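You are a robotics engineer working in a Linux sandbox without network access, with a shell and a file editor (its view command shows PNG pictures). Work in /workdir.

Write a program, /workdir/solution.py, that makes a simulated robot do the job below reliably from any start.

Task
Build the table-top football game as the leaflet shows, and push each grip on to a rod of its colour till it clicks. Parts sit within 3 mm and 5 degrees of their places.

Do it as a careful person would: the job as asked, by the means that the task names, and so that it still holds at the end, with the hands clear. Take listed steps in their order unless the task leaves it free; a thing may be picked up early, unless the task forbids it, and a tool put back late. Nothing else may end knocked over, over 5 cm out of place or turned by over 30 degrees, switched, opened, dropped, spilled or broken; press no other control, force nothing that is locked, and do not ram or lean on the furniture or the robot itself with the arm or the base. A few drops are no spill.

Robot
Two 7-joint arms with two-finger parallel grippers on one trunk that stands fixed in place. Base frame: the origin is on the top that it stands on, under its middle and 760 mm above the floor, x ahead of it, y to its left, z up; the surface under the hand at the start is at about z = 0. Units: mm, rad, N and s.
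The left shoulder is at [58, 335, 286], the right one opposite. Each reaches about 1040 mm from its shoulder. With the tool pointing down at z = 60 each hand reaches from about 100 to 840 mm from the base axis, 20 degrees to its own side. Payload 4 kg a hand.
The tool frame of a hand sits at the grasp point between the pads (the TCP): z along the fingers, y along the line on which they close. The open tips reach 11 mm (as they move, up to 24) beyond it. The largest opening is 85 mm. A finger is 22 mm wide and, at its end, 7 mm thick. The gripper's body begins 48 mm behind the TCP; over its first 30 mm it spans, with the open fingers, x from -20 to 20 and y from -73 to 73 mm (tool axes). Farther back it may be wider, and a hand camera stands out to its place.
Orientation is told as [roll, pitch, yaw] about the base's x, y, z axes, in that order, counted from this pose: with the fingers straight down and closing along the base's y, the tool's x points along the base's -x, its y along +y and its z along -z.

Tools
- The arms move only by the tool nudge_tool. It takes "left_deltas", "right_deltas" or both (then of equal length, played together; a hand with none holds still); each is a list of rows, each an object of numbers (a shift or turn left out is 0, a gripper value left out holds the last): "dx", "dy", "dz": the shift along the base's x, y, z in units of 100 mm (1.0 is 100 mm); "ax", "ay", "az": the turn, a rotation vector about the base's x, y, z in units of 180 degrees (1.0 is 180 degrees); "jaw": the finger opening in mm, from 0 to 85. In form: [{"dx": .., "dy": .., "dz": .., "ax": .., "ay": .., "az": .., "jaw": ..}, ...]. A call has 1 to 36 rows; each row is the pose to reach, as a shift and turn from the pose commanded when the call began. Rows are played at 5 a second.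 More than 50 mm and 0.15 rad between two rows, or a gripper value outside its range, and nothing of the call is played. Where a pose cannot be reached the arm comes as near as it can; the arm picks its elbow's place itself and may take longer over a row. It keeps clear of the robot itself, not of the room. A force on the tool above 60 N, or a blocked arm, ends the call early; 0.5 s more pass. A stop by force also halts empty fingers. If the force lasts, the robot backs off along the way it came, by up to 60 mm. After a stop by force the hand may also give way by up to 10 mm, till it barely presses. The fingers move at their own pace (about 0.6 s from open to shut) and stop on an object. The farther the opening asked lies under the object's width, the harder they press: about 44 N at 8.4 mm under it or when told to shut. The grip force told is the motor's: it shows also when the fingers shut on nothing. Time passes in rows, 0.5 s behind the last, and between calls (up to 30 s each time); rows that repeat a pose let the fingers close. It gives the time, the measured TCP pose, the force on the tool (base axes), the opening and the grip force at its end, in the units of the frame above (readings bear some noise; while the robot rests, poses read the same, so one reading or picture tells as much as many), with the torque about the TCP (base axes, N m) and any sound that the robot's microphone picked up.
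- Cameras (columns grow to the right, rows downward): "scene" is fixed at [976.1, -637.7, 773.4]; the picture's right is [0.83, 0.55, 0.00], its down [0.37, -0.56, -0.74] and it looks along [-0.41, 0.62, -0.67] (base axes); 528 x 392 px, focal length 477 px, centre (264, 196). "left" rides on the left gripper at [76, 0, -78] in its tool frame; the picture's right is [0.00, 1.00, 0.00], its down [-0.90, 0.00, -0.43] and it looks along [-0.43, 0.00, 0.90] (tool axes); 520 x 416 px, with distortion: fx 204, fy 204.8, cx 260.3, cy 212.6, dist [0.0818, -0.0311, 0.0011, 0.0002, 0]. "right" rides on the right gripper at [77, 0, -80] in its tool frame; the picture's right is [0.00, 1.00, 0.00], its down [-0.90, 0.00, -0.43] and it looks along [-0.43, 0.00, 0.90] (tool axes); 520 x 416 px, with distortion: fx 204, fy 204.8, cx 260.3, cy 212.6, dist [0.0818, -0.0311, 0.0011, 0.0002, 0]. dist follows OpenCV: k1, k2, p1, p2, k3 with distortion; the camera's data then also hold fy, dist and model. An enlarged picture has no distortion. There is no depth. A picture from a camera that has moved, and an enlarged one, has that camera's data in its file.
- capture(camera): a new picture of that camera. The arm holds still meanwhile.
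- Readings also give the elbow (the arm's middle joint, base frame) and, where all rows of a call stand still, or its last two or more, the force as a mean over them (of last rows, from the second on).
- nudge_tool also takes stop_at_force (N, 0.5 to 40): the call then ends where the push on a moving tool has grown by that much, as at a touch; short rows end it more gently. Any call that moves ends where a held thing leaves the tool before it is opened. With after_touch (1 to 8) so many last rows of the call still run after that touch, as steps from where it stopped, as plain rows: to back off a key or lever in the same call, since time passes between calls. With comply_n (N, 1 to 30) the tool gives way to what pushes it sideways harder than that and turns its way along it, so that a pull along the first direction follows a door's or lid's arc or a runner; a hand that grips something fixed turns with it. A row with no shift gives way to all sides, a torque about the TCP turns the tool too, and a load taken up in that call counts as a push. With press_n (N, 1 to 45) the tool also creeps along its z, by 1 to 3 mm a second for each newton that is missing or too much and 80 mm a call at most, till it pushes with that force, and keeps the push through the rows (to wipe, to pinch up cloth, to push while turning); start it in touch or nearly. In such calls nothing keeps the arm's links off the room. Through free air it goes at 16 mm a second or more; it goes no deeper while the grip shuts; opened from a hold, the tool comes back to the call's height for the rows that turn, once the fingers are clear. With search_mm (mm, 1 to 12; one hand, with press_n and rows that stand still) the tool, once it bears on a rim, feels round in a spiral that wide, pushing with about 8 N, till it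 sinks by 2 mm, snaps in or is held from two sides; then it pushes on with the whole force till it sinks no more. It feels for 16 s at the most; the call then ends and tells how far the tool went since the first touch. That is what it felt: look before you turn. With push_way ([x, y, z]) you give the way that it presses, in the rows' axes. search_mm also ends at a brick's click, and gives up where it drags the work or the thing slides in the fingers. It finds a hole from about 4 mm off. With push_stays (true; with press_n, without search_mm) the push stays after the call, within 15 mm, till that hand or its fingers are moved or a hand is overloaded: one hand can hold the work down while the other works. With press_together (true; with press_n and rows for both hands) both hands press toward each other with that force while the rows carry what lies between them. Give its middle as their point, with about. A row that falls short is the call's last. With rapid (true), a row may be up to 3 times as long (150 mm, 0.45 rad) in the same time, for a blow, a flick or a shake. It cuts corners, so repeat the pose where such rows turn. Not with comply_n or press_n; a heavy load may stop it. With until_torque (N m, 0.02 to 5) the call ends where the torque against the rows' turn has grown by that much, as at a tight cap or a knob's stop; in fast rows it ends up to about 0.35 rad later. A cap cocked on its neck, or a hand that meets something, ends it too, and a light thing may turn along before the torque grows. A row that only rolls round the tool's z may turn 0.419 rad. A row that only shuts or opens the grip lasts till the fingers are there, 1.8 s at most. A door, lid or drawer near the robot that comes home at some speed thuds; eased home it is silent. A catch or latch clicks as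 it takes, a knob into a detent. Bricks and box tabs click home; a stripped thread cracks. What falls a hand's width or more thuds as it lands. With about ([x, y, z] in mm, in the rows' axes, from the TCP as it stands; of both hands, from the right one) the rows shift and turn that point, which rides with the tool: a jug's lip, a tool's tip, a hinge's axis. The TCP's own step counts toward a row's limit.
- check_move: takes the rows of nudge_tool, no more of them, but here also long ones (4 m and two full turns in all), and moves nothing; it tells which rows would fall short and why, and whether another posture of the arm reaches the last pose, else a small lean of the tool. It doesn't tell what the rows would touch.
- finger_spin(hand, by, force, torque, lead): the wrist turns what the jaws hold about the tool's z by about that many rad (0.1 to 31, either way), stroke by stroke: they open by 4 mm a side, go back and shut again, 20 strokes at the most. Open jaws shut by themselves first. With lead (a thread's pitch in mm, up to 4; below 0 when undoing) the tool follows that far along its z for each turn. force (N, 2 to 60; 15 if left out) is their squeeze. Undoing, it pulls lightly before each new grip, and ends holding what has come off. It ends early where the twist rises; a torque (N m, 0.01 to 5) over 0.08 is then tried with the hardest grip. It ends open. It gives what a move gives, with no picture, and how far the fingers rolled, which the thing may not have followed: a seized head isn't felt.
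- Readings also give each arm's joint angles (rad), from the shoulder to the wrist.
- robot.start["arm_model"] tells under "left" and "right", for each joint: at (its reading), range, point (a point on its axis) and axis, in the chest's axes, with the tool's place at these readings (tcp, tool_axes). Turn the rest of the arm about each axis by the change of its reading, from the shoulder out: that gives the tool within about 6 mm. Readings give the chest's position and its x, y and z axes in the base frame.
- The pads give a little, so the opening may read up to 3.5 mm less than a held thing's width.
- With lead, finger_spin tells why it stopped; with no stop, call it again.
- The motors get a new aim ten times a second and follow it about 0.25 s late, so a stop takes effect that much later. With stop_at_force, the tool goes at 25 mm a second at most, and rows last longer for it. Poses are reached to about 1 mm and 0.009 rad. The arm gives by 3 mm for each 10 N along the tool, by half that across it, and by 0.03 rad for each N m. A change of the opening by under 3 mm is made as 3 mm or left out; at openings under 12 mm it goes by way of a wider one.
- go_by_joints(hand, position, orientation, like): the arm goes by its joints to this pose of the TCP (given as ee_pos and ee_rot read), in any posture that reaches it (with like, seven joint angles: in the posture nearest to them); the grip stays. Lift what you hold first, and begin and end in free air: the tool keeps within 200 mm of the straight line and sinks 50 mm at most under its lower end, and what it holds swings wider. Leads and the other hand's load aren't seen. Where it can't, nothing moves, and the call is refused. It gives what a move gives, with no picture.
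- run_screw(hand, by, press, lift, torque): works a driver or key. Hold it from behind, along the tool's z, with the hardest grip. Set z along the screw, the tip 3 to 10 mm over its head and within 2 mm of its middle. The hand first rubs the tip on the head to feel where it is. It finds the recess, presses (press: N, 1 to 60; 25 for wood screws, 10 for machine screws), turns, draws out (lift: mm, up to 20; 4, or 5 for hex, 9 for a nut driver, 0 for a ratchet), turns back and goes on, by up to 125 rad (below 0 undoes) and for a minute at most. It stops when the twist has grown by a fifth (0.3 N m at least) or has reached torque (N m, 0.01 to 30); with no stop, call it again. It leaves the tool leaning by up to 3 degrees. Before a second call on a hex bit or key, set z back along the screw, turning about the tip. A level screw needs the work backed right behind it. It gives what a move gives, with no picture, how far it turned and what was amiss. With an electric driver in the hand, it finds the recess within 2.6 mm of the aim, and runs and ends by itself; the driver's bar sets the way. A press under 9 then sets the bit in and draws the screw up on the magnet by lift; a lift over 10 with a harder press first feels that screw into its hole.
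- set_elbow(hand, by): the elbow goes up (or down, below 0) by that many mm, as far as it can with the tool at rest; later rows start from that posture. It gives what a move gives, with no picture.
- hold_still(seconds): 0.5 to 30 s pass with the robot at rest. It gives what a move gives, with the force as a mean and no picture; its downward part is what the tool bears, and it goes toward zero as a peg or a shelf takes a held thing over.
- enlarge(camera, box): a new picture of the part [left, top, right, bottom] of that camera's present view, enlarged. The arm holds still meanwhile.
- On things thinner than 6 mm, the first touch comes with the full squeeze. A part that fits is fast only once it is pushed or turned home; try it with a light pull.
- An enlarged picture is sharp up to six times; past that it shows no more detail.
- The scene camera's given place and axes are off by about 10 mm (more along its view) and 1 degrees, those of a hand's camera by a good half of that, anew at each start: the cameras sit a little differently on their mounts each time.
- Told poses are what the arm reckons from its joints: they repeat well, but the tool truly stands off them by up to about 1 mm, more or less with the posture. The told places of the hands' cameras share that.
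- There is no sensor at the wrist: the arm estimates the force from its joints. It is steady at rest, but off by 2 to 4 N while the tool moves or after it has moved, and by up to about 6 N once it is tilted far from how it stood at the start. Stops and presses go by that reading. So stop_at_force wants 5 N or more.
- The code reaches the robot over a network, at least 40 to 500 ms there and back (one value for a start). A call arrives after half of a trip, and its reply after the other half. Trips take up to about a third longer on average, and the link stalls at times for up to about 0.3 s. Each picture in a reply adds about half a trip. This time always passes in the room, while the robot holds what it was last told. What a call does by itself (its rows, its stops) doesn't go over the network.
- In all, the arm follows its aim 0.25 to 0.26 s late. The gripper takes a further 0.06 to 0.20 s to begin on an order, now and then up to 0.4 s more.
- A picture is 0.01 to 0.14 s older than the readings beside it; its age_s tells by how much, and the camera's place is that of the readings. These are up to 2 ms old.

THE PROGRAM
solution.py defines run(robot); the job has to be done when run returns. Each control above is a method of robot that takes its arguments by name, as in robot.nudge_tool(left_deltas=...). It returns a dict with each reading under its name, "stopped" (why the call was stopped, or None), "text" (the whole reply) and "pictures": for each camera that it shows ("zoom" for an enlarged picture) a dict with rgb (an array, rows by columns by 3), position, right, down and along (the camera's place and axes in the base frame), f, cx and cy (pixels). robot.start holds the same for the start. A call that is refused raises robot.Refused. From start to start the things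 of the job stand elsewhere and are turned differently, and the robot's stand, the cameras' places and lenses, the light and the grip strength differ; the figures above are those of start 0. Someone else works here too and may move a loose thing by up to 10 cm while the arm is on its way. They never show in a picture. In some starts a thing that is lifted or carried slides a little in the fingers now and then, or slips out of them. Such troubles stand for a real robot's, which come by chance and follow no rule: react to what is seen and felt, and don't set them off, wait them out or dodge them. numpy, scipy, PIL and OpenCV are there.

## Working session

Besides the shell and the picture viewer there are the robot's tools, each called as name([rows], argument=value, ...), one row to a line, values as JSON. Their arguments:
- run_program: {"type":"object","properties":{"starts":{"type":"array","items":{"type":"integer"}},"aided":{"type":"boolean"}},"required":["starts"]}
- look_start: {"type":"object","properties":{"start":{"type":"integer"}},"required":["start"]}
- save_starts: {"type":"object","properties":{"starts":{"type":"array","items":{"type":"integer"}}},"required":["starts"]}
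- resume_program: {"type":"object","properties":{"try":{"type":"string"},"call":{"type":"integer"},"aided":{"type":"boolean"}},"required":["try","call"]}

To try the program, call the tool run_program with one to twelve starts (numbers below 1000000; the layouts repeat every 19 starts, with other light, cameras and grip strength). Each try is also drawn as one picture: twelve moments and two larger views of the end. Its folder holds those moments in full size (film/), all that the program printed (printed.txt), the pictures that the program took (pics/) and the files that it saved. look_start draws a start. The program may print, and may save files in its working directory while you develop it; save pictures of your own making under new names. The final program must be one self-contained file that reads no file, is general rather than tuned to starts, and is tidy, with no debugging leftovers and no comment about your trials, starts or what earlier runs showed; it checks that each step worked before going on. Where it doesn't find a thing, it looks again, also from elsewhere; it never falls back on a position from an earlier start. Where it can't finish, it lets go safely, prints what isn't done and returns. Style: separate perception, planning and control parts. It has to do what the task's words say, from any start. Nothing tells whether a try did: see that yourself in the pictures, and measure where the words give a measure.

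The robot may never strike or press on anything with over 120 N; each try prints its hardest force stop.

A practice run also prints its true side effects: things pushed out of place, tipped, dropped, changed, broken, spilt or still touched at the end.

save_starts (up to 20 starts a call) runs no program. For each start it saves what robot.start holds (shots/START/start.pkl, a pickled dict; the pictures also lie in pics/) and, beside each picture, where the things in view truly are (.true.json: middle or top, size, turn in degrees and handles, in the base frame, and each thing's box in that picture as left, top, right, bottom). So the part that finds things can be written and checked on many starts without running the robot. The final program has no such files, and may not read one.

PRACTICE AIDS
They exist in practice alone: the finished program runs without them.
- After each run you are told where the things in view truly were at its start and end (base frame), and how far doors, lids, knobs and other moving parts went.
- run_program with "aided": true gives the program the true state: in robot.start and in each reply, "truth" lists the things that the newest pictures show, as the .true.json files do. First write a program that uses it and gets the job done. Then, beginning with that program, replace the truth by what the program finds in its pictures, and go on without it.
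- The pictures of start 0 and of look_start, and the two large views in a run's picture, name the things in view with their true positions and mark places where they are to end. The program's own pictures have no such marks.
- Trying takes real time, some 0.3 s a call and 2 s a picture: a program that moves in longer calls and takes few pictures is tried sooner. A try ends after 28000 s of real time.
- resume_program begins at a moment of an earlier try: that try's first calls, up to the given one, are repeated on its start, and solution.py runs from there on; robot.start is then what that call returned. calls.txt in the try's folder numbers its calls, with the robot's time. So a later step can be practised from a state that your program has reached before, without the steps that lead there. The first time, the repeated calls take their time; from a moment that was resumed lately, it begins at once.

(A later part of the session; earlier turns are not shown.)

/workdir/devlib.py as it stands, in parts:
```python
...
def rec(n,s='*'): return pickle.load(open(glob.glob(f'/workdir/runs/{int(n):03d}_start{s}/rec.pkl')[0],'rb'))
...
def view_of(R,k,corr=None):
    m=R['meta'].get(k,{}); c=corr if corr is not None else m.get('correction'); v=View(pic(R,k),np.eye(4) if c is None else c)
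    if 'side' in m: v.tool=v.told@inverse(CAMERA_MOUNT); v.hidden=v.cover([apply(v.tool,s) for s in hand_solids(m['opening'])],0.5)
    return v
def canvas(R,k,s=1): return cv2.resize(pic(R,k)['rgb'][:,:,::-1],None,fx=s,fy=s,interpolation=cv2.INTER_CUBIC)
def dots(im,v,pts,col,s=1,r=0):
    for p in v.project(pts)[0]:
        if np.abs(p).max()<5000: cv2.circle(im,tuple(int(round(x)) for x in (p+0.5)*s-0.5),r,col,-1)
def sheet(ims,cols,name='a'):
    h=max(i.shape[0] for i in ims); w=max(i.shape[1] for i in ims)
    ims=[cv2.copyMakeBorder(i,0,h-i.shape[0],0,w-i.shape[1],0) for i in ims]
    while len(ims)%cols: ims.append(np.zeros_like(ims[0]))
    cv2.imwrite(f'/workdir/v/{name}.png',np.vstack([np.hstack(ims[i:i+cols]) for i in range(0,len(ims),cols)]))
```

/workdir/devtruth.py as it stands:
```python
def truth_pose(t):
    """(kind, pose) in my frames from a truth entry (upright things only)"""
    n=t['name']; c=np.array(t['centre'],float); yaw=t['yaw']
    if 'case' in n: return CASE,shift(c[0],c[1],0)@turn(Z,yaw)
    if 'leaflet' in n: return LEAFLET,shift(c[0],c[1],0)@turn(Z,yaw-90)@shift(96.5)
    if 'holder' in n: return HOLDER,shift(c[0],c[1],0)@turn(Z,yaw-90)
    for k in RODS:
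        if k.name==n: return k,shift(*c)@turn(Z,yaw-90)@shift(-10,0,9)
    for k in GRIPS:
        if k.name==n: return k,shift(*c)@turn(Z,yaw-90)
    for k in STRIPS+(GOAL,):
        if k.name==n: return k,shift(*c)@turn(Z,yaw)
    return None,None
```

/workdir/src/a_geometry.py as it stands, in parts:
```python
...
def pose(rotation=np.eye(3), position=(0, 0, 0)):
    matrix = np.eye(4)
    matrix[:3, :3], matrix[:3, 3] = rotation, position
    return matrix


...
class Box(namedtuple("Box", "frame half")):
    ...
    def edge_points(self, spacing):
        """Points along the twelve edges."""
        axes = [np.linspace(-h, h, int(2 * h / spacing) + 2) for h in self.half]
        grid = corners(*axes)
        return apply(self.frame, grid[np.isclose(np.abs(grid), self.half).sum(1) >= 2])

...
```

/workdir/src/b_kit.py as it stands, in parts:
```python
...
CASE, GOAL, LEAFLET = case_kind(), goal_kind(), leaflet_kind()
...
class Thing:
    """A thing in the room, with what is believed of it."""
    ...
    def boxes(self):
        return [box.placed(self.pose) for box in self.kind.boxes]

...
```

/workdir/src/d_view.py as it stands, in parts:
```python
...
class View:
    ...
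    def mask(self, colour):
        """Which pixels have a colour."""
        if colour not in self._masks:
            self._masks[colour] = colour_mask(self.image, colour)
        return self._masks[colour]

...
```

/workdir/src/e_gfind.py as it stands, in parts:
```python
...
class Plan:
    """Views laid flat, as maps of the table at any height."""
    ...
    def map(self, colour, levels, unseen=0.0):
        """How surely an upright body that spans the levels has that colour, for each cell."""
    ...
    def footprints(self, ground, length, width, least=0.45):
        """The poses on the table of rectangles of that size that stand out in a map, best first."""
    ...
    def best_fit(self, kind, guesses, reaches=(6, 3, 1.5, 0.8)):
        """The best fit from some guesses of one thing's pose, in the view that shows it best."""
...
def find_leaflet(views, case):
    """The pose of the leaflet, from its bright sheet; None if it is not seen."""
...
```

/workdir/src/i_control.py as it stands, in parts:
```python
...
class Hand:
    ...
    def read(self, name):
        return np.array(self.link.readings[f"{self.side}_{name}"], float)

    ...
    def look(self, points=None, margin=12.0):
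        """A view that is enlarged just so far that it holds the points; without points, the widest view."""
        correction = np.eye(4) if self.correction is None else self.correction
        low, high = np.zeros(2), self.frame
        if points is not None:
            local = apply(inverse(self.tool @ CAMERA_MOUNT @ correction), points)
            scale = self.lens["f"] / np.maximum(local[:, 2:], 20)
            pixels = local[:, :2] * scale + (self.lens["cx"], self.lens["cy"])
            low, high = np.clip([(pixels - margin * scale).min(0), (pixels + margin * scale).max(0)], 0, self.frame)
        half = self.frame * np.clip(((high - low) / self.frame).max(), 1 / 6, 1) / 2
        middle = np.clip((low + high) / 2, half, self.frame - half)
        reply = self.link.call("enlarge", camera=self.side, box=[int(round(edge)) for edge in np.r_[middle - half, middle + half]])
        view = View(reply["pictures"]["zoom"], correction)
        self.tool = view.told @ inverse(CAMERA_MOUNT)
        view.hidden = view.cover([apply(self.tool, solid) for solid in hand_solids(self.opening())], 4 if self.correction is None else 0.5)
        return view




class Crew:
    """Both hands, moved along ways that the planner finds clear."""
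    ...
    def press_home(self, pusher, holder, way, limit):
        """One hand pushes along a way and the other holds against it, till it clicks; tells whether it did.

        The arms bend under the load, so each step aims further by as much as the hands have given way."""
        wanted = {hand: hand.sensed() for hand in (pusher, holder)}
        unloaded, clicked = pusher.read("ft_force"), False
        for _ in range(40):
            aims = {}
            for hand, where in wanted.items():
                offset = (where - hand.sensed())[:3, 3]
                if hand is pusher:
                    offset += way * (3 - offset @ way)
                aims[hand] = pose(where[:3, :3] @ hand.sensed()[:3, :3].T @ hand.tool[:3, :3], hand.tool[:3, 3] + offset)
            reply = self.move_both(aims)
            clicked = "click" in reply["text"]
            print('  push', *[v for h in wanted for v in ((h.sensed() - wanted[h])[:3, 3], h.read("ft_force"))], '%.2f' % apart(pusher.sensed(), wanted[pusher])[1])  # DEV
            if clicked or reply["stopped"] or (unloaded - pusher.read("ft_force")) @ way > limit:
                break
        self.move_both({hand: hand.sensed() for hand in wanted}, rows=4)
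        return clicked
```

```bash
cd /workdir; cat dev_phys.py dev_grip.py dev_survey.py t_plan.py t_find.py
```

```text
def explore(R):
    link = Link(R); P = Planner(R.start); crew = Crew(link, P); H = crew.hands
    truth = {}
    def gather():
        for t in R.newest: truth[t['name'], tuple(t['centre'])] = t
    def look(h, tag, pts=None, m=12, **k):
        v = h.look(pts, m); R.meta[len(R.log)] = dict(tag=tag, side=h.side, opening=h.opening(), correction=h.correction, **k); return v
    def terr(kind, p):
        c = [truth_pose(t)[1] for t in R.newest if truth_pose(t)[0] is kind]
        if not c: return 'no truth'
        t = min(c, key=lambda t: np.linalg.norm(t[:3, 3] - p[:3, 3])); d = inverse(t) @ p; a = heading(d[:3, 0])
        if kind in STRIPS: a = (a + 90) % 180 - 90
        return '(%.1f %.1f %.1f|%.2f)' % (*d[:3, 3], a)
    gather()
    for h in H.values(): h.follow([moved(h.tool, (0, 0, max(0, 370 - h.tool[2, 3])))])
    P.ceiling = 275
    for h in H.values(): crew.park(h)
    scene = View(link.call('capture', camera='scene')['pictures']['scene']); gather()
    case = spot_case(scene)
    for side in SIDES:
        h = crew.alone(side); views, fits, tools = [], [], []
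        while len(views) < 4:
            st = P.viewpoint(h.side, case[:3, 3], 450, h.station().posture, tools); tools.append(st.tool)
            crew.travel(h, st); v = look(h, 'calib', apply(case, CASE.points), 20); gather()
            w = spot_case(v); f = fit(v, CASE, w, anywhere(w), case_cover(w), (8, 4, 2, 1, 0.8))
            views.append(v); fits.append(f); case = shift(*f.pose[:2, 3]) @ turn(Z, heading(f.pose[:3, 0]))
        h.correction, case, e = solve_mount(views, fits)
        print(h.side, 'case', terr(CASE, case), 'e %.1f' % e)
    P.things = [Thing(*truth_pose(t)) for t in truth.values() if truth_pose(t)[0]]; P.ceiling = 0
    print(len(P.things), 'things')
    C = [t for t in P.things if t.kind is CASE][0]; C.pose = case; done = {}
    def others(*skip): return boxes_of([t for t in P.things if t not in skip])
    for seat in SEATS:
        opts = [c for t in P.things if t.kind is seat.kind and t not in done for c in itertools.islice(P.carries(t, equal_poses(t.kind, C.pose @ seat.pose)), 1)]
        c = min(opts, key=lambda c: c.cost); t, g = c.thing, c.grasp; local = inverse(C.pose) @ c.seat; h = crew.alone(c.side)
        print('==', seat.kind.name, c.side, 'call', len(R.log))
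        crew.travel(h, P.station(h.side, t.pose @ g.tool @ STAND_OFF))
        v = look(h, 'pick', t.points(), kind=t.kind.name, pose=t.pose); f = fit(v, t.kind, t.pose, on_table(t.pose), others(t))
        print(' pick fit', terr(t.kind, f.pose), '%.2f %.2f' % (f.support, f.seen))
        if f.support > 0.5: t.pose = f.pose
        ok = h.feel_to(t.pose @ g.tool, jaw=g.opening)
        h.set_fingers(g.width - (4 if t.kind is GOAL else 10)); print(' grasp', ok, 'width', h.read('width'), 'force', h.read('gripper_force'), h.read('ft_force'))
        h.load = Load(t, inverse(g.tool)); rise = (0, 0, hover_height(t.kind))
        h.follow([moved(h.tool, rise)], h.SLOW)
        aim = lambda: C.pose @ local @ inverse(h.load.held)
        crew.travel(h, P.station(h.side, moved(aim(), rise)))
        v = look(h, 'held', apply(h.tool @ h.load.held, t.kind.points), kind=t.kind.name, pose=h.tool @ h.load.held)
        f = fit(v, t.kind, h.tool @ h.load.held, in_fingers(h.tool, h.opening())); t.pose = f.pose
        print(' held fit', terr(t.kind, f.pose), '%.2f %.2f' % (f.support, f.seen), 'vs prior', to_vector(inverse(h.tool @ h.load.held) @ f.pose) * [1, 1, 1, 57, 57, 57], 'prior', terr(t.kind, h.tool @ h.load.held))
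        if f.support > 0.5: h.load = Load(t, inverse(h.tool) @ f.pose)
        v = look(h, 'case', apply(C.pose, CASE.lines.reshape(-1, 3)), pose=C.pose); f = fit(v, CASE, C.pose, near(C.pose), case_cover(C.pose) + others(C))
        print(' case fit', terr(CASE, f.pose), '%.2f %.2f' % (f.support, f.seen))
        if f.support > 0.5: C.pose = f.pose
        h.follow([moved(aim(), (0, 0, seat.depth + 8))], h.SLOW)
        ok = h.feel_to(moved(aim(), (0, 0, -0.7)), step=4); print(' down', ok, (h.sensed() - aim())[:3, 3], h.read('ft_force'))
        h.set_fingers(g.width + RELEASE); h.load = None; t.pose = C.pose @ local; done[t] = local
        h.follow([h.tool @ STAND_OFF], (20, 5)); h.set_fingers(85)
        v = look(h, 'seated', t.points(), kind=t.kind.name, pose=t.pose); f = fit(v, t.kind, t.pose, anywhere(t.pose), others(t))
        print(' seated fit', terr(t.kind, f.pose), '%.2f %.2f' % (f.support, f.seen), 'seat vs truth', terr(t.kind, t.pose))
    print('end call', len(R.log))
    R.meta['state'] = dict(things=[(t.kind.name, t.pose, done.get(t)) for t in P.things], corrections={s: H[s].correction for s in SIDES}, call=len(R.log))
def explore(R):
    link = Link(R); P = Planner(R.start); crew = Crew(link, P); H = crew.hands
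    KINDS = {k.name: k for k in (GOAL, CASE, LEAFLET, HOLDER) + STRIPS + RODS + GRIPS}
    P.things = [Thing(KINDS[n], p) for n, p, _ in STATE['things']]
    for s in SIDES: H[s].correction = STATE['corrections'][s]
    def look(h, tag, pts=None, m=12, **k):
        v = h.look(pts, m); R.meta[len(R.log)] = dict(tag=tag, side=h.side, opening=h.opening(), correction=h.correction, **k); return v
    def tru(kind, p):
        return min([t for t in R.newest if truth_pose(t)[0] is kind], key=lambda t: np.linalg.norm(truth_pose(t)[1][:3, 3] - p[:3, 3]))
    def others(*skip): return boxes_of([t for t in P.things if t not in skip])
    C = [t for t in P.things if t.kind is CASE][0]
    h = crew.alone('right')
    for t in P.things:
        if t.kind in RODS: t.pose = t.pose @ shift(-1.5)
    rods = {t.kind: t for t in P.things if t.kind in RODS}
    tools = []
    for i in range(0):
        rod = rods[RED_DEFENCE]; st = P.viewpoint('right', rod.pose[:3, 3], 230, h.station().posture, tools); tools.append(st.tool); crew.travel(h, st)
        look(h, 'case', apply(C.pose, CASE.points), pose=C.pose)
        look(h, 'rod', apply(rod.pose, [(27, 0, 0), (65, 0, 0), (27, 0, -33), (27, 0, 17)]), 10, kind=rod.kind.name, pose=rod.pose)
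        look(h, 'rod', apply(rod.pose, [(80, 0, 0), (125, 0, 0)]), 8, kind=rod.kind.name, pose=rod.pose)
    rod = rods[RED_DEFENCE]; best = None
    for t in [t for t in P.things if t.kind is RED_GRIP]:
        for c in itertools.islice(P.carries(t, equal_poses(RED_GRIP, rod.pose @ GRIP_ON_ROD)), 12):
            b = next(P.braces(opposite(c.side), rod, P.station(c.side, c.seat @ c.grasp.tool)), None)
            if b and (best is None or c.cost + b[0] < best[0]): best = (c.cost + b[0], c, b[1])
    _, c, b = best; t, g = c.thing, c.grasp; A = crew.alone(c.side); B = H[opposite(c.side)]; local = inverse(rod.pose) @ c.seat
    crew.travel(A, P.station(A.side, t.pose @ g.tool @ STAND_OFF))
    v = look(A, 'pick', t.points(), kind=t.kind.name, pose=t.pose); f = fit(v, t.kind, t.pose, on_table(t.pose), others(t)); t.pose = f.pose; print('pick', f.support, f.seen)
    A.feel_to(t.pose @ g.tool, jaw=g.opening); A.set_fingers(4); print('width', A.read('width'), A.read('gripper_force'))
    A.load = Load(t, inverse(g.tool)); A.follow([moved(A.tool, (0, 0, 45))], A.SLOW)
    aim = lambda back: rod.pose @ shift(back) @ local @ inverse(A.load.held)
    crew.travel(A, P.station(A.side, moved(aim(32), (0, 0, 45)))); A.follow([aim(32)], A.SLOW)
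    crew.travel(B, P.station(B.side, rod.pose @ b.tool @ STAND_OFF))
    seat = SEATS[2]
    def see_rod(h, pts):
        v = look(h, 'case', apply(C.pose, CASE.lines.reshape(-1, 3)), pose=C.pose); f = fit(v, CASE, C.pose, near(C.pose), others(C)); C.pose = f.pose; print('case', f.support, f.seen, f.pose[:3, 3])
        p = C.pose @ seat.pose; p = p @ shift((inverse(p) @ rod.pose)[0, 3])
        v = look(h, 'rod', pts, 6, kind=rod.kind.name, pose=p); f = fit(v, rod.kind, p, in_notches(p), others(rod)); print('rod', f.support, f.seen, to_vector(inverse(C.pose @ seat.pose) @ f.pose) * [1, 1, 1, 57, 57, 57])
        rod.pose = f.pose @ turn(X, -np.degrees(to_vector(inverse(p) @ f.pose)[3])); return v
    see_rod(B, rod.points())
    print(B.feel_to(rod.pose @ b.tool, jaw=b.opening)); B.set_fingers(0); print('B width', B.read('width'), B.read('gripper_force'), B.read('ft_force'))
    t.pose = A.tool @ A.load.held
    v = see_rod(A, np.vstack([t.points(), apply(rod.pose, [(52, 0, 0)])]))
    v = look(A, 'held', t.points(), 4, kind=t.kind.name, pose=t.pose)
    f = fit(v, t.kind, A.tool @ A.load.held, in_fingers(A.tool, 16, 0.8), (), (2, 1, 0.6, 0.5)); print('held', f.support, f.seen, to_vector(inverse(A.tool @ A.load.held) @ f.pose) * [1, 1, 1, 57, 57, 57])
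    A.load = Load(t, inverse(A.tool) @ f.pose)
    A.follow([aim(23)], A.SLOW); print('call', len(R.log))
    print(crew.press_home(A, B, -rod.pose[:3, 0], 46))
    print(A.read('ft_force'), B.read('ft_force'))
    look(A, 'pushed', np.vstack([apply(A.tool @ A.load.held, t.kind.points), apply(rod.pose, [(60, 0, 0)])]))
    B.set_fingers(20); A.set_fingers(26); A.load = None; A.follow([A.tool @ STAND_OFF]); A.set_fingers(85)
    look(A, 'pushed', apply(rod.pose, [(60, 0, 0), (150, 0, 0)]), 15, rod=rod.pose); B.follow([B.tool @ STAND_OFF])
def run(robot):
    R = Recorder(robot)
    try: explore(R)
    except Exception: _tb.print_exc(); print(_tb.format_exc())
    R.save()
def explore(R):
    link = Link(R); P = Planner(R.start); H = {s: Hand(link, s) for s in SIDES}
    def travel(h, st):
        path = P.route(h.side, h.station(), st, h.opening(), None, H[opposite(h.side)].station())
        if path is None: print('no route'); h.go_by_joints(st)
        else: h.follow(path)
        d = h.read('joint angles') - st.posture
        if np.abs(d).max() > 1.5: print('   posture off', h.side, d, h.read('joint angles'))
    def look(h, tag, pts=None, m=12):
        v = h.look(pts, m); R.meta[len(R.log)] = dict(tag=tag, side=h.side, opening=h.opening(), correction=h.correction); return v
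    for h in H.values(): h.follow([moved(h.tool, (0, 0, max(0, 370 - h.tool[2, 3])))])
    P.ceiling = 275
    for h in H.values(): travel(h, P.rest(h.side))
    scene = View(link.call('capture', camera='scene')['pictures']['scene']); R.meta[len(R.log)] = dict(tag='scene')
    case = spot_case(scene)
    truth = {}
    def gather():
        for t in R.newest: truth[t['name'], tuple(t['centre'])] = t
    gather()
    for h in H.values():
        views, fits, tools = [], [], []
        while len(views) < 4:
            st = P.viewpoint(h.side, case[:3, 3], 450, h.station().posture, tools); tools.append(st.tool)
            travel(h, st); v = look(h, 'calib', apply(case, CASE.points), 20); gather()
            w = spot_case(v); f = fit(v, CASE, w, anywhere(w), case_cover(w), (8, 4, 2, 1, 0.8))
            if f.support < 0.9 or f.seen < 0.6: print(h.side, st.tool[:3, 3], 'slant %.0f' % np.degrees(np.arccos(-v.told[2, 2])), f.pose[:3, 3], 'support %.2f seen %.2f' % (f.support, f.seen))
            views.append(v); fits.append(f); case = shift(*f.pose[:2, 3]) @ turn(Z, heading(f.pose[:3, 0]))
        h.correction, case, e = solve_mount(views, fits)
        print(h.side, 'mount', to_vector(h.correction) * [1, 1, 1, 1e3, 1e3, 1e3], 'case', case[:3, 3], '%.2f e %.1f' % (heading(case[:3, 0]), e))
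        R.meta[h.side + '_case'] = case
        out = turn(Z, heading(case[:3, 3]))
        for off in ([(-200, 60), (-130, 330), (110, 330)] if h.side == 'left' else [(120, 0), (100, -290), (-150, -290)]):
            target = case[:3, 3] + apply(out, (*off, 0))
            travel(h, P.viewpoint(h.side, target, 450, h.station().posture)); look(h, 'survey', target[None], 230); gather()
        if h.side == 'left': travel(h, P.rest(h.side))
    R.meta['truth'] = list(truth.values())
exec(open('devlib.py').read())
def layout(i):
    T={}
    for f in glob.glob(f'shots/{i}/pics/*.true.json'):
        for t in json.load(open(f))['things']: T[(t['name'],tuple(t['centre']))]=t
    L=[Thing(*truth_pose(t)) for t in T.values() if truth_pose(t)[0]]
    rods=[t for t in L if t.kind in RODS]; C=[t for t in L if t.kind is CASE][0]
    if not any(t.kind is HOLDER for t in L): L.append(Thing(HOLDER,shift(*np.mean([r.pose[:2,3] for r in rods],0))@turn(Z,heading(rods[0].pose[:3,0]))))
    if not any(t.kind is LEAFLET for t in L):
        a=-45 if i in(12,13) else 0; L.append(Thing(LEAFLET,shift(*C.pose[:2,3])@turn(Z,a)@shift(-195 if i not in(5,13) else -225)))
    tb=Table(); tb.things=L; tb.case=C; tb.outline=cv2.convexHull(np.vstack([t.points()[:,:2] for t in L]+[[(0,-335),(0,335)]]).astype(np.float32)); return tb
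def lean(T): return int(round(np.degrees(np.arccos(np.clip(-T[2,2],-1,1)))))
def setup(i):
    S=pickle.load(open(f'shots/{i}/start.pkl','rb')); T=layout(i); return Planner(S,T),T
if __name__=='__main__':
  for i in map(int,sys.argv[1:]):
    P,T=setup(i); Ch=Chooser(P); case=T.case; out=[]; t0=time.time()
    def do(c,base,tag=''):
        out.append(tag+f'{c.side[0]}{lean(c.thing.pose@c.grasp.tool)}'+(f'/{lean(c.goal@c.grasp.tool)}b{lean(base.pose@c.brace.tool)}' if c.brace else '')+(f'+{c.grasp.opening-c.grasp.width:.0f}' if c.grasp.opening-c.grasp.width<13 else '')+(f'!{c.cost:.1f}' if c.cost>2.5 else '')+(f'->{c.goal[:2,3].round()}' if tag else '')); c.thing.pose=c.goal; c.thing.base=base
    for t in [t for k in STRIPS+GRIPS for t in T.loose(k)]:
        if not Ch.stays_in_reach(t):
            c=Ch.relay([t],Ch.stays_in_reach)
            if c: do(c,None,'EARLY '+t.kind.name+' ')
            else: out.append('[early %s]'%t.kind.name)
    def step(kind,goal,base,rod=None):
        c=Ch.fitting(T.loose(kind),goal,rod)
        if c is None:
            r=Ch.relay(T.loose(kind),lambda t:Ch.fitting([t],goal,rod))
            if r is None: out.append(f'[{kind.name}]'); t=T.loose(kind)[0]; t.pose=goal; t.base=base; return
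            do(r,None,'RELAY '); c=Ch.fitting(T.loose(kind),goal,rod)
        do(c,base)
    for seat in SEATS: step(seat.kind,case.pose@seat.pose,case)
    for k in RODS:
        rod=T.fitted(k)[0]; step(RED_GRIP if k.colour=='red' else BLUE_GRIP,rod.pose@GRIP_ON_ROD,rod,rod)
    print(i,' '.join(out),'%.0fs'%(time.time()-t0),flush=True)
exec(open('devlib.py').read())
def err(kind,p,T):
    c=[t for t in T if t.kind is kind]
    if not c: return 'no truth'
    t=min(c,key=lambda t:np.linalg.norm(t.pose[:3,3]-p[:3,3])); d=inverse(t.pose)@p; a=heading(d[:3,0])
    if kind in STRIPS: a=(a+90)%180-90
    return '(%.1f %.1f %.1f|%.1f)'%(*d[:3,3],a)
for a in sys.argv[1:]:
    n,s=a.split(':'); R=rec(n,s); T=[Thing(*truth_pose(t)) for t in R['meta']['truth']]
    corr={m['side']:m['correction'] for k,m in R['meta'].items() if isinstance(k,int) and m.get('correction') is not None}
    V=[view_of(R,k,corr[m['side']]) for k,m in R['meta'].items() if isinstance(k,int) and m['tag'] in('survey','calib')]
    case=Thing(CASE,R['meta']['right_case']); t=time.time(); L=find_leaflet(V,case); print(a,'leaflet',L is not None and err(LEAFLET,L,T),'%.1fs'%(time.time()-t))
    known=[case,Thing(LEAFLET,L)]; plan=Plan(V,known); rods=[]
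    for kind in RODS+(GOAL,)+STRIPS+GRIPS:
        if kind is GOAL: plan=Plan(V,known+rods+[Thing(HOLDER,shift(*np.mean([r.pose[:2,3] for r in rods],0))@turn(Z,heading(rods[0].pose[:3,0])))])
        t=time.time(); F=find(plan,kind); print('  ',kind.name,' '.join('%s %.2f %.2f'%(err(kind,f.pose,T),f.support,f.seen) for f in F),'%.1fs'%(time.time()-t))
        if kind in RODS: rods+=[Thing(kind,f.pose) for f in F[:1]]
```

View /workdir/start0/pics/000_scene.png

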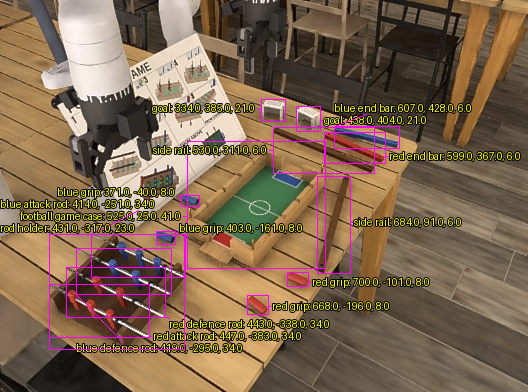

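```bash
cd /workdir; git init -q 2>/dev/null; cat > .gitignore <<E
runs
shots
v
pics
start0
__pycache__
*.npy
E
git add -A >/dev/null; git commit -qm "state before job part" 2>&1 | tail -1
python3 - <<'E'
import re
p='src/i_control.py'; s=open(p).read()
s=s.replace('''        return view




class Crew''','''        return view


class Crew''')
s=s.replace('''clicked = "click" in reply["text"]''','''clicked = "snap" in reply["text"] or "click" in reply["text"]''')
s=re.sub(r"            print\('  push'.*\n","",s)
s=s.rstrip('\n')+'\n\n\n'
open(p,'w').write(s)
E
grep -n "heard" -r runs/016*/printed.txt | head -3; ls runs | tail -5; ls runs/016*; sed -n 1,12p runs/016*/calls.txt | cut -c1-200
python3 - <<'E'
exec(open('devlib.py').read())
R=rec(16)
for n,kw,r in R['log']:
    if 'snap' in r['text']: print(r['text']); print({k:v for k,v in r.items() if k not in('text','truth','pictures')}); break
print(R['log'][-3][2].get('truth')[:3])
E
export OMP_NUM_THREADS=1; python3 t_find.py 9:6 9:4 10:4
```

```text
bash: line 95: git: command not found
21:   [29 nudge_tool] None | heard: snap
012_start0
013_start0
014_start0
015_start0
016_start0
calls.txt
film
film.png
pics
printed.txt
rec.pkl
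solution.py
1 1.7 s nudge_tool
2 3.2 s nudge_tool
3 7.3 s go_by_joints
4 11.3 s go_by_joints
5 11.6 s capture
6 17.0 s go_by_joints
7 17.3 s enlarge
8 23.4 s nudge_tool
9 23.7 s enlarge
10 27.7 s go_by_joints
11 28.0 s enlarge
12 33.8 s go_by_joints
time: 438.2
left_ee_pos: [418.9, -65.2, 62.2]
left_ee_rot: [0.0, 0.003, -0.003]
left_ft_force: [-11.3, 1.2, 1.5]
left_torque: [0.16, -0.31, 0.01]
left_width: 5.6
left_gripper_force: 41.5
left_joint angles: [0.649, 0.822, -0.314, 1.497, 0.297, 0.869, 2.084]
left_elbow: [308.0, 149.1, 572.9]
right_ee_pos: [650.8, -65.4, 69.1]
right_ee_rot: [-0.002, -0.01, 0.0]
right_ft_force: [10.9, -0.5, -1.0]
right_torque: [0.14, -0.16, -0.06]
right_width: 15.6
right_gripper_force: 44.1
right_joint angles: [0.29, 1.047, -0.337, 0.965, 0.323, 1.168, 2.548]
right_elbow: [409.9, -232.0, 497.9]
left joints allow a turn about the tool's z of: [1.396, -6.109]
right joints allow a turn about the tool's z of: [3.316, -0.698]
chest position: [-0.0, -0.1, 285.6]
chest axes: [[1.0, 0.0, 0.0], [0.0, 1.0, 0.0], [0.0, 0.0, 1.0]]
heard: snap
{'stopped': None, 'time': 438.2, 'left_ee_pos': [418.9, -65.2, 62.2], 'left_ee_rot': [0.0, 0.003, -0.003], 'left_ft_force': [-11.3, 1.2, 1.5], 'left_torque': [0.16, -0.31, 0.01], 'left_width': 5.6, 'left_gripper_force': 41.5, 'left_joint angles': [0.649, 0.822, -0.314, 1.497, 0.297, 0.869, 2.084], 'left_elbow': [308.0, 149.1, 572.9], 'right_ee_pos': [650.8, -65.4, 69.1], 'right_ee_rot': [-0.002, -0.01, 0.0], 'right_ft_force': [10.9, -0.5, -1.0], 'right_torque': [0.14, -0.16, -0.06], 'right_width': 15.6, 'right_gripper_force': 44.1, 'right_joint angles': [0.29, 1.047, -0.337, 0.965, 0.323, 1.168, 2.548], 'right_elbow': [409.9, -232.0, 497.9], "left joints allow a turn about the tool's z of": [1.396, -6.109], "right joints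 allow a turn about the tool's z of": [3.316, -0.698], 'chest position': [-0.0, -0.1, 285.6], 'chest axes': [[1.0, 0.0, 0.0], [0.0, 1.0, 0.0], [0.0, 0.0, 1.0]], 'heard': 'snap'}
[{'name': 'football game case', 'centre': [517.0, 25.0, 41.0], 'size': [352.0, 170.0, 82.0], 'yaw': 90.0, 'tilt': 0, 'foot_top_z': [0.0, 82.0]}, {'name': 'red defence rod', 'centre': [518.0, -65.0, 40.0], 'size': [12.0, 50.0, 230.0], 'yaw': 90.0, 'tilt': 90, 'foot_top_z': [15.0, 65.0]}, {'name': 'blue attack rod', 'centre': [511.0, -5.0, 40.0], 'size': [12.0, 50.0, 230.0], 'yaw': -90.0, 'tilt': 90, 'foot_top_z': [15.0, 65.0]}]
9:6 leaflet (1.3 1.8 -0.0|0.0) 3.8s
   red defence rod (0.8 0.1 0.0|-0.4) 0.71 1.00 1.6s
   red attack rod (0.6 0.2 0.0|-0.4) 0.70 1.00 0.9s
   blue defence rod (-1.1 0.2 -0.1|-0.4) 0.72 1.00 0.9s
   blue attack rod (-1.3 0.2 -0.0|-0.3) 0.82 1.00 0.8s
   goal  0.6s
   side rail (-1.6 0.6 -0.2|-0.1) 0.97 0.75 (-0.6 -0.1 -0.3|0.3) 0.80 0.96 1.1s
   red end bar (0.1 0.5 0.0|0.1) 0.88 1.00 0.6s
   blue end bar (-0.7 0.2 -0.3|-0.3) 0.93 1.00 0.5s
   red grip (0.7 0.6 0.0|0.1) 0.97 1.00 (-218.8 415.4 0.1|-150.3) 0.86 1.00 (0.3 1.0 -0.0|-178.8) 0.83 1.00 (-339.0 351.2 0.1|-153.4) 0.83 1.00 (-301.5 371.3 0.1|26.5) 0.72 1.00 (-266.8 389.7 0.1|30.3) 0.59 1.00 0.7s
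   blue grip (-0.4 -0.5 0.0|-179.3) 0.80 1.00 (-493.5 -282.7 0.1|142.3) 0.69 1.00 (-0.8 0.1 -0.1|-1.6) 0.69 1.00 (-384.0 -364.4 0.1|139.9) 0.59 1.00 (-460.0 -307.3 0.1|-34.7) 0.52 1.00 0.8s
9:4 leaflet (-0.2 -0.3 0.3|0.2) 2.8s
   red defence rod (2.0 -0.4 -0.0|-0.3) 0.81 1.00 1.0s
   red attack rod (1.4 -0.7 -0.0|-0.4) 0.71 1.00 0.7s
   blue defence rod (-2.2 0.8 0.0|-0.3) 0.82 1.00 0.9s
   blue attack rod (-1.9 1.1 0.1|-0.3) 0.85 1.00 1.0s
   goal (-3.0 -1.2 -0.2|-0.2) 1.00 1.00 (-3.3 -0.6 -0.3|-0.4) 0.90 1.00 1.1s
   side rail (-0.6 3.0 -0.1|0.3) 0.80 0.86 (-0.8 2.1 0.1|0.1) 0.80 0.72 0.8s
   red end bar (-1.7 2.8 -0.1|-0.6) 0.97 1.00 0.4s
   blue end bar (-0.6 2.1 -0.2|-0.5) 0.91 1.00 0.4s
   red grip (1.9 -0.5 -0.0|-179.2) 0.93 1.00 (-221.2 339.5 0.2|178.7) 0.87 1.00 (1.9 0.3 0.0|-1.3) 0.79 1.00 (-120.1 336.7 0.1|177.6) 0.75 1.00 (-193.0 338.7 0.2|177.9) 0.73 1.00 (-85.1 336.0 0.1|178.2) 0.68 1.00 0.5s
   blue grip (-2.2 0.9 0.1|-0.5) 0.83 1.00 (2.3 3.3 0.1|-0.7) 0.74 1.00 (-328.7 -276.4 0.1|151.5) 0.67 1.00 (-448.5 -210.8 -0.0|-25.6) 0.61 1.00 0.5s
10:4 leaflet (1.3 -0.8 -0.6|0.3) 4.0s
   red defence rod (2.1 -0.8 0.0|-0.3) 0.69 1.00 1.3s
   red attack rod (1.2 -1.1 -0.1|-0.3) 0.68 1.00 0.9s
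   blue defence rod (-2.2 1.1 0.1|-0.4) 0.72 1.00 1.2s
   blue attack rod (-2.0 1.4 0.0|-0.3) 0.81 1.00 0.8s
   goal (-0.1 -1.3 -0.5|-0.1) 0.98 1.00 (-0.6 -0.9 -0.6|-0.4) 0.90 1.00 2.4s
   side rail (-0.2 -0.4 -0.1|0.3) 0.81 1.00 (-0.6 -1.3 -0.1|0.0) 0.72 1.00 1.0s
   red end bar (-0.6 -0.1 0.1|-0.5) 0.90 1.00 0.5s
   blue end bar (-1.4 -0.8 -0.1|-0.4) 0.92 1.00 0.5s
   red grip (2.4 -0.5 -0.0|-179.2) 0.93 1.00 (2.1 0.8 0.1|-179.3) 0.89 1.00 (-220.9 342.3 0.1|178.9) 0.89 1.00 (-189.8 341.4 0.1|178.7) 0.74 1.00 (-130.5 339.8 0.1|179.3) 0.73 1.00 (-85.5 338.9 0.1|-1.2) 0.72 1.00 0.6s
   blue grip (-2.3 1.1 0.0|-1.1) 0.73 1.00 (-0.8 1.7 0.1|-0.2) 0.69 1.00 (-449.5 -214.3 0.1|-28.4) 0.68 1.00 (-330.9 -278.3 0.1|-28.8) 0.59 1.00 0.5sbash: git: command not found
```

```bash
cd /workdir; rm .gitignore; mkdir -p bak; cp -r src bak/src_a; export OMP_NUM_THREADS=1
cat > t_dbg.py <<'E'
exec(open('devlib.py').read())
R=rec(9,6); T=[Thing(*truth_pose(t)) for t in R['meta']['truth']]
corr={m['side']:m['correction'] for k,m in R['meta'].items() if isinstance(k,int) and m.get('correction') is not None}
K=[k for k,m in R['meta'].items() if isinstance(k,int) and m['tag'] in('survey',)]
V=[view_of(R,k,corr[R['meta'][k]['side']]) for k in K]
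case=Thing(CASE,R['meta']['right_case']); L=find_leaflet(V,case); plan=Plan(V,[case,Thing(LEAFLET,L)])
g=plan.map('paper',[41]); print([s[:2,3] for s in plan.footprints(g,55,34)],[t.pose[:2,3] for t in T if t.kind is GOAL])
for t in T:
    if t.kind is GOAL: f=plan.best_fit(GOAL,[t.pose]); print(f.support,f.seen)
sheet([canvas(R,k) for k in K],3)
cv2.imwrite('v/b.png',np.hstack([g*255,plan.map('brown',[3])*255]))
E
python3 t_dbg.py
```

```text
[array([377.08, 361.44]), array([484.08, 350.44])] [array([484., 351.]), array([376., 362.])]
0.3630952380952381 1.0
0.27710843373493976 1.0[ WARN:0@4.105] global loadsave.cpp:1063 imwrite_ Unsupported depth image for selected encoder is fallbacked to CV_8U.
```

View /workdir/v/a.png

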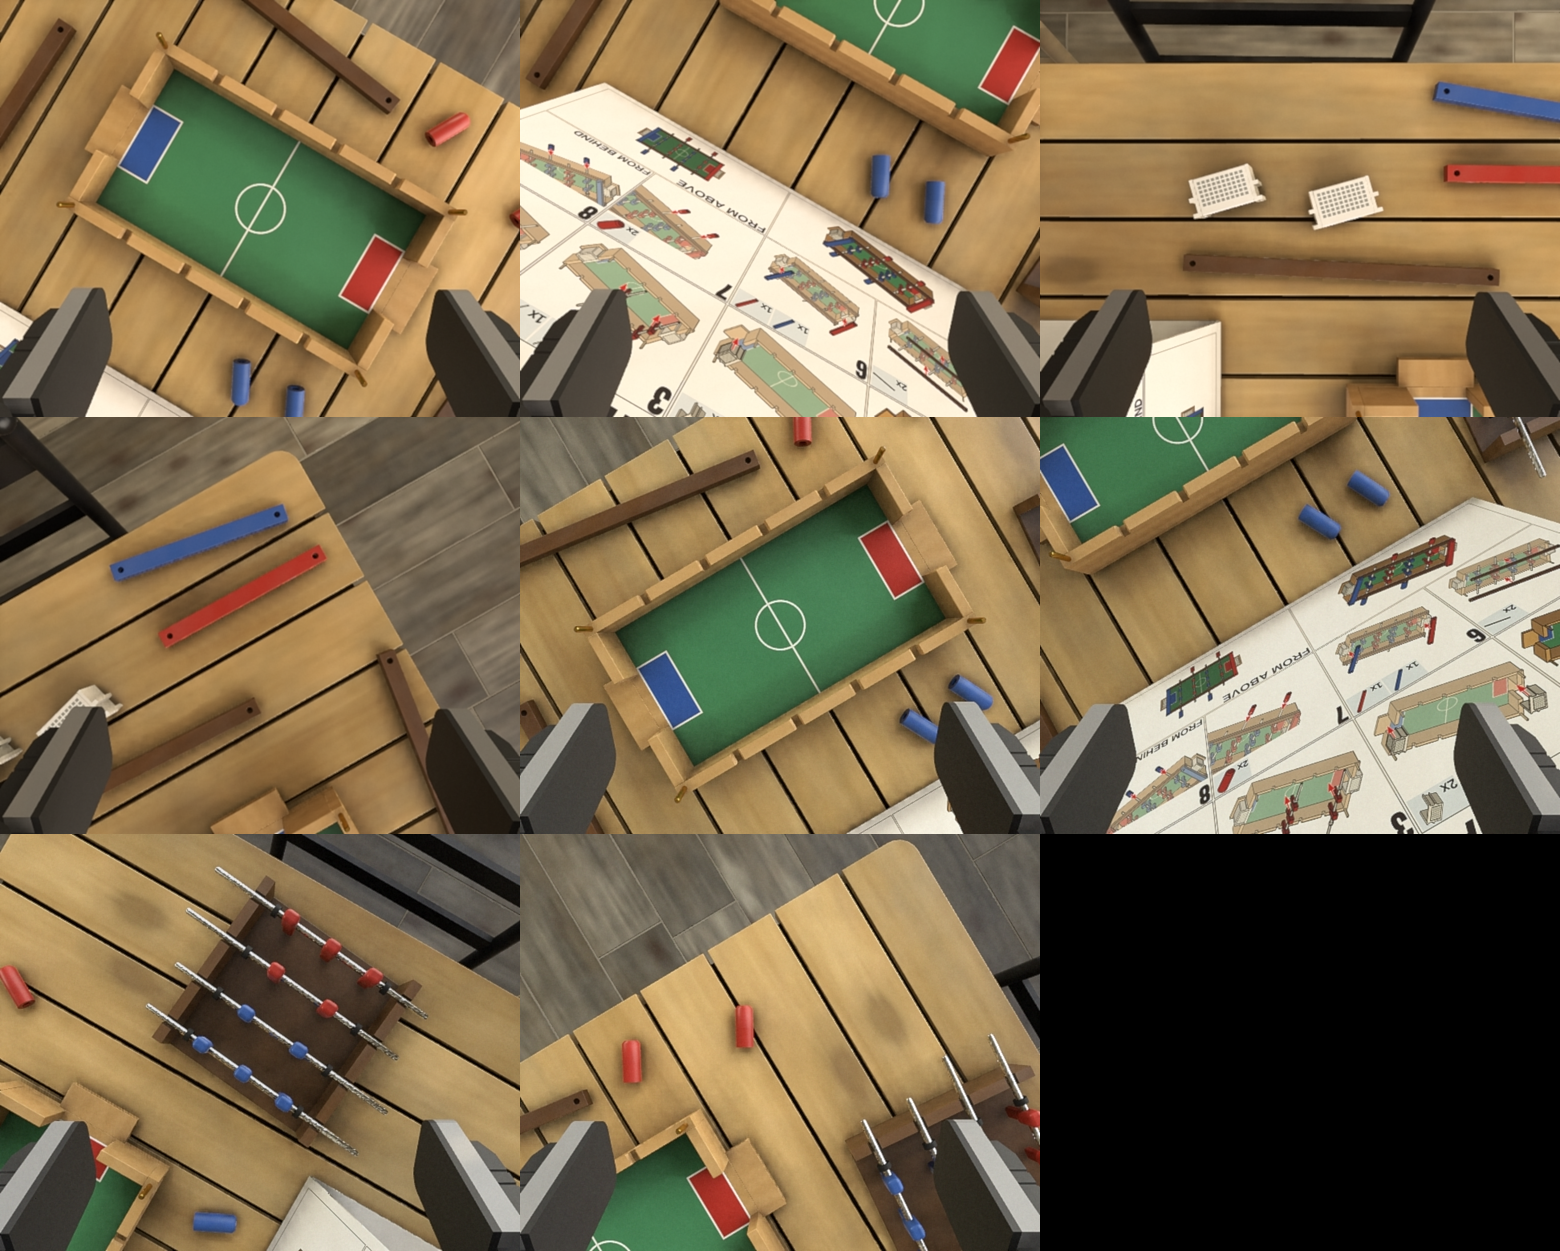

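View /workdir/v/b.png

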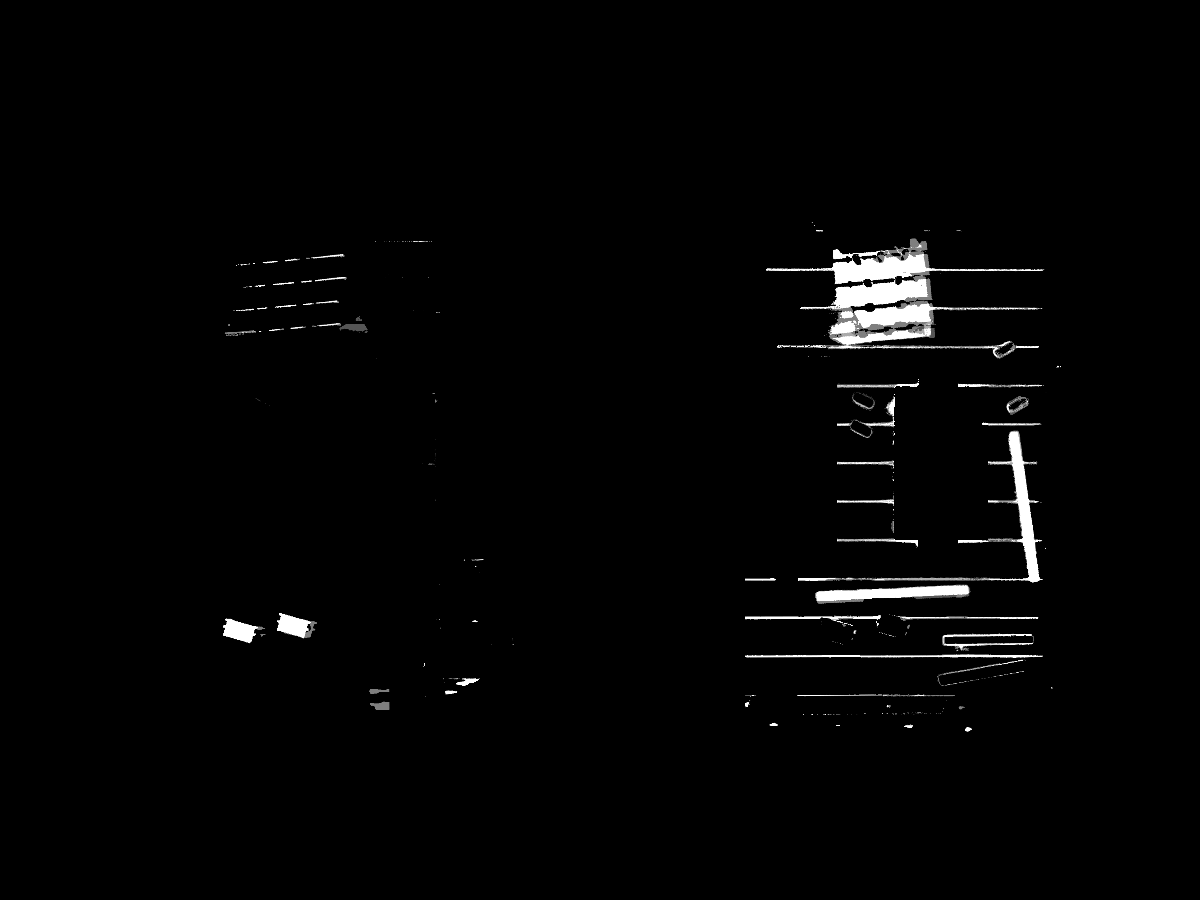

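```bash
cd /workdir; export OMP_NUM_THREADS=1
cat > t_dbg.py <<'E'
exec(open('devlib.py').read())
R=rec(10,13); T=[Thing(*truth_pose(t)) for t in R['meta']['truth']]
corr={m['side']:m['correction'] for k,m in R['meta'].items() if isinstance(k,int) and m.get('correction') is not None}
K=[k for k,m in R['meta'].items() if isinstance(k,int) and m['tag'] in('survey','calib')]
V=[view_of(R,k,corr[R['meta'][k]['side']]) for k in K]
L=[t for t in T if t.kind is LEAFLET][0]
ims=[]
for k,v in zip(K,V):
    im=canvas(R,k); im[v.mask('paper')]=(im[v.mask('paper')]*0.5+(127,0,127)).astype(np.uint8); dots(im,v,L.boxes()[0].edge_points(5),(0,255,0),r=1); ims.append(cv2.resize(im,None,fx=0.6,fy=0.6))
sheet(ims,5)
E
python3 t_dbg.py
```

```text
(no output)
```

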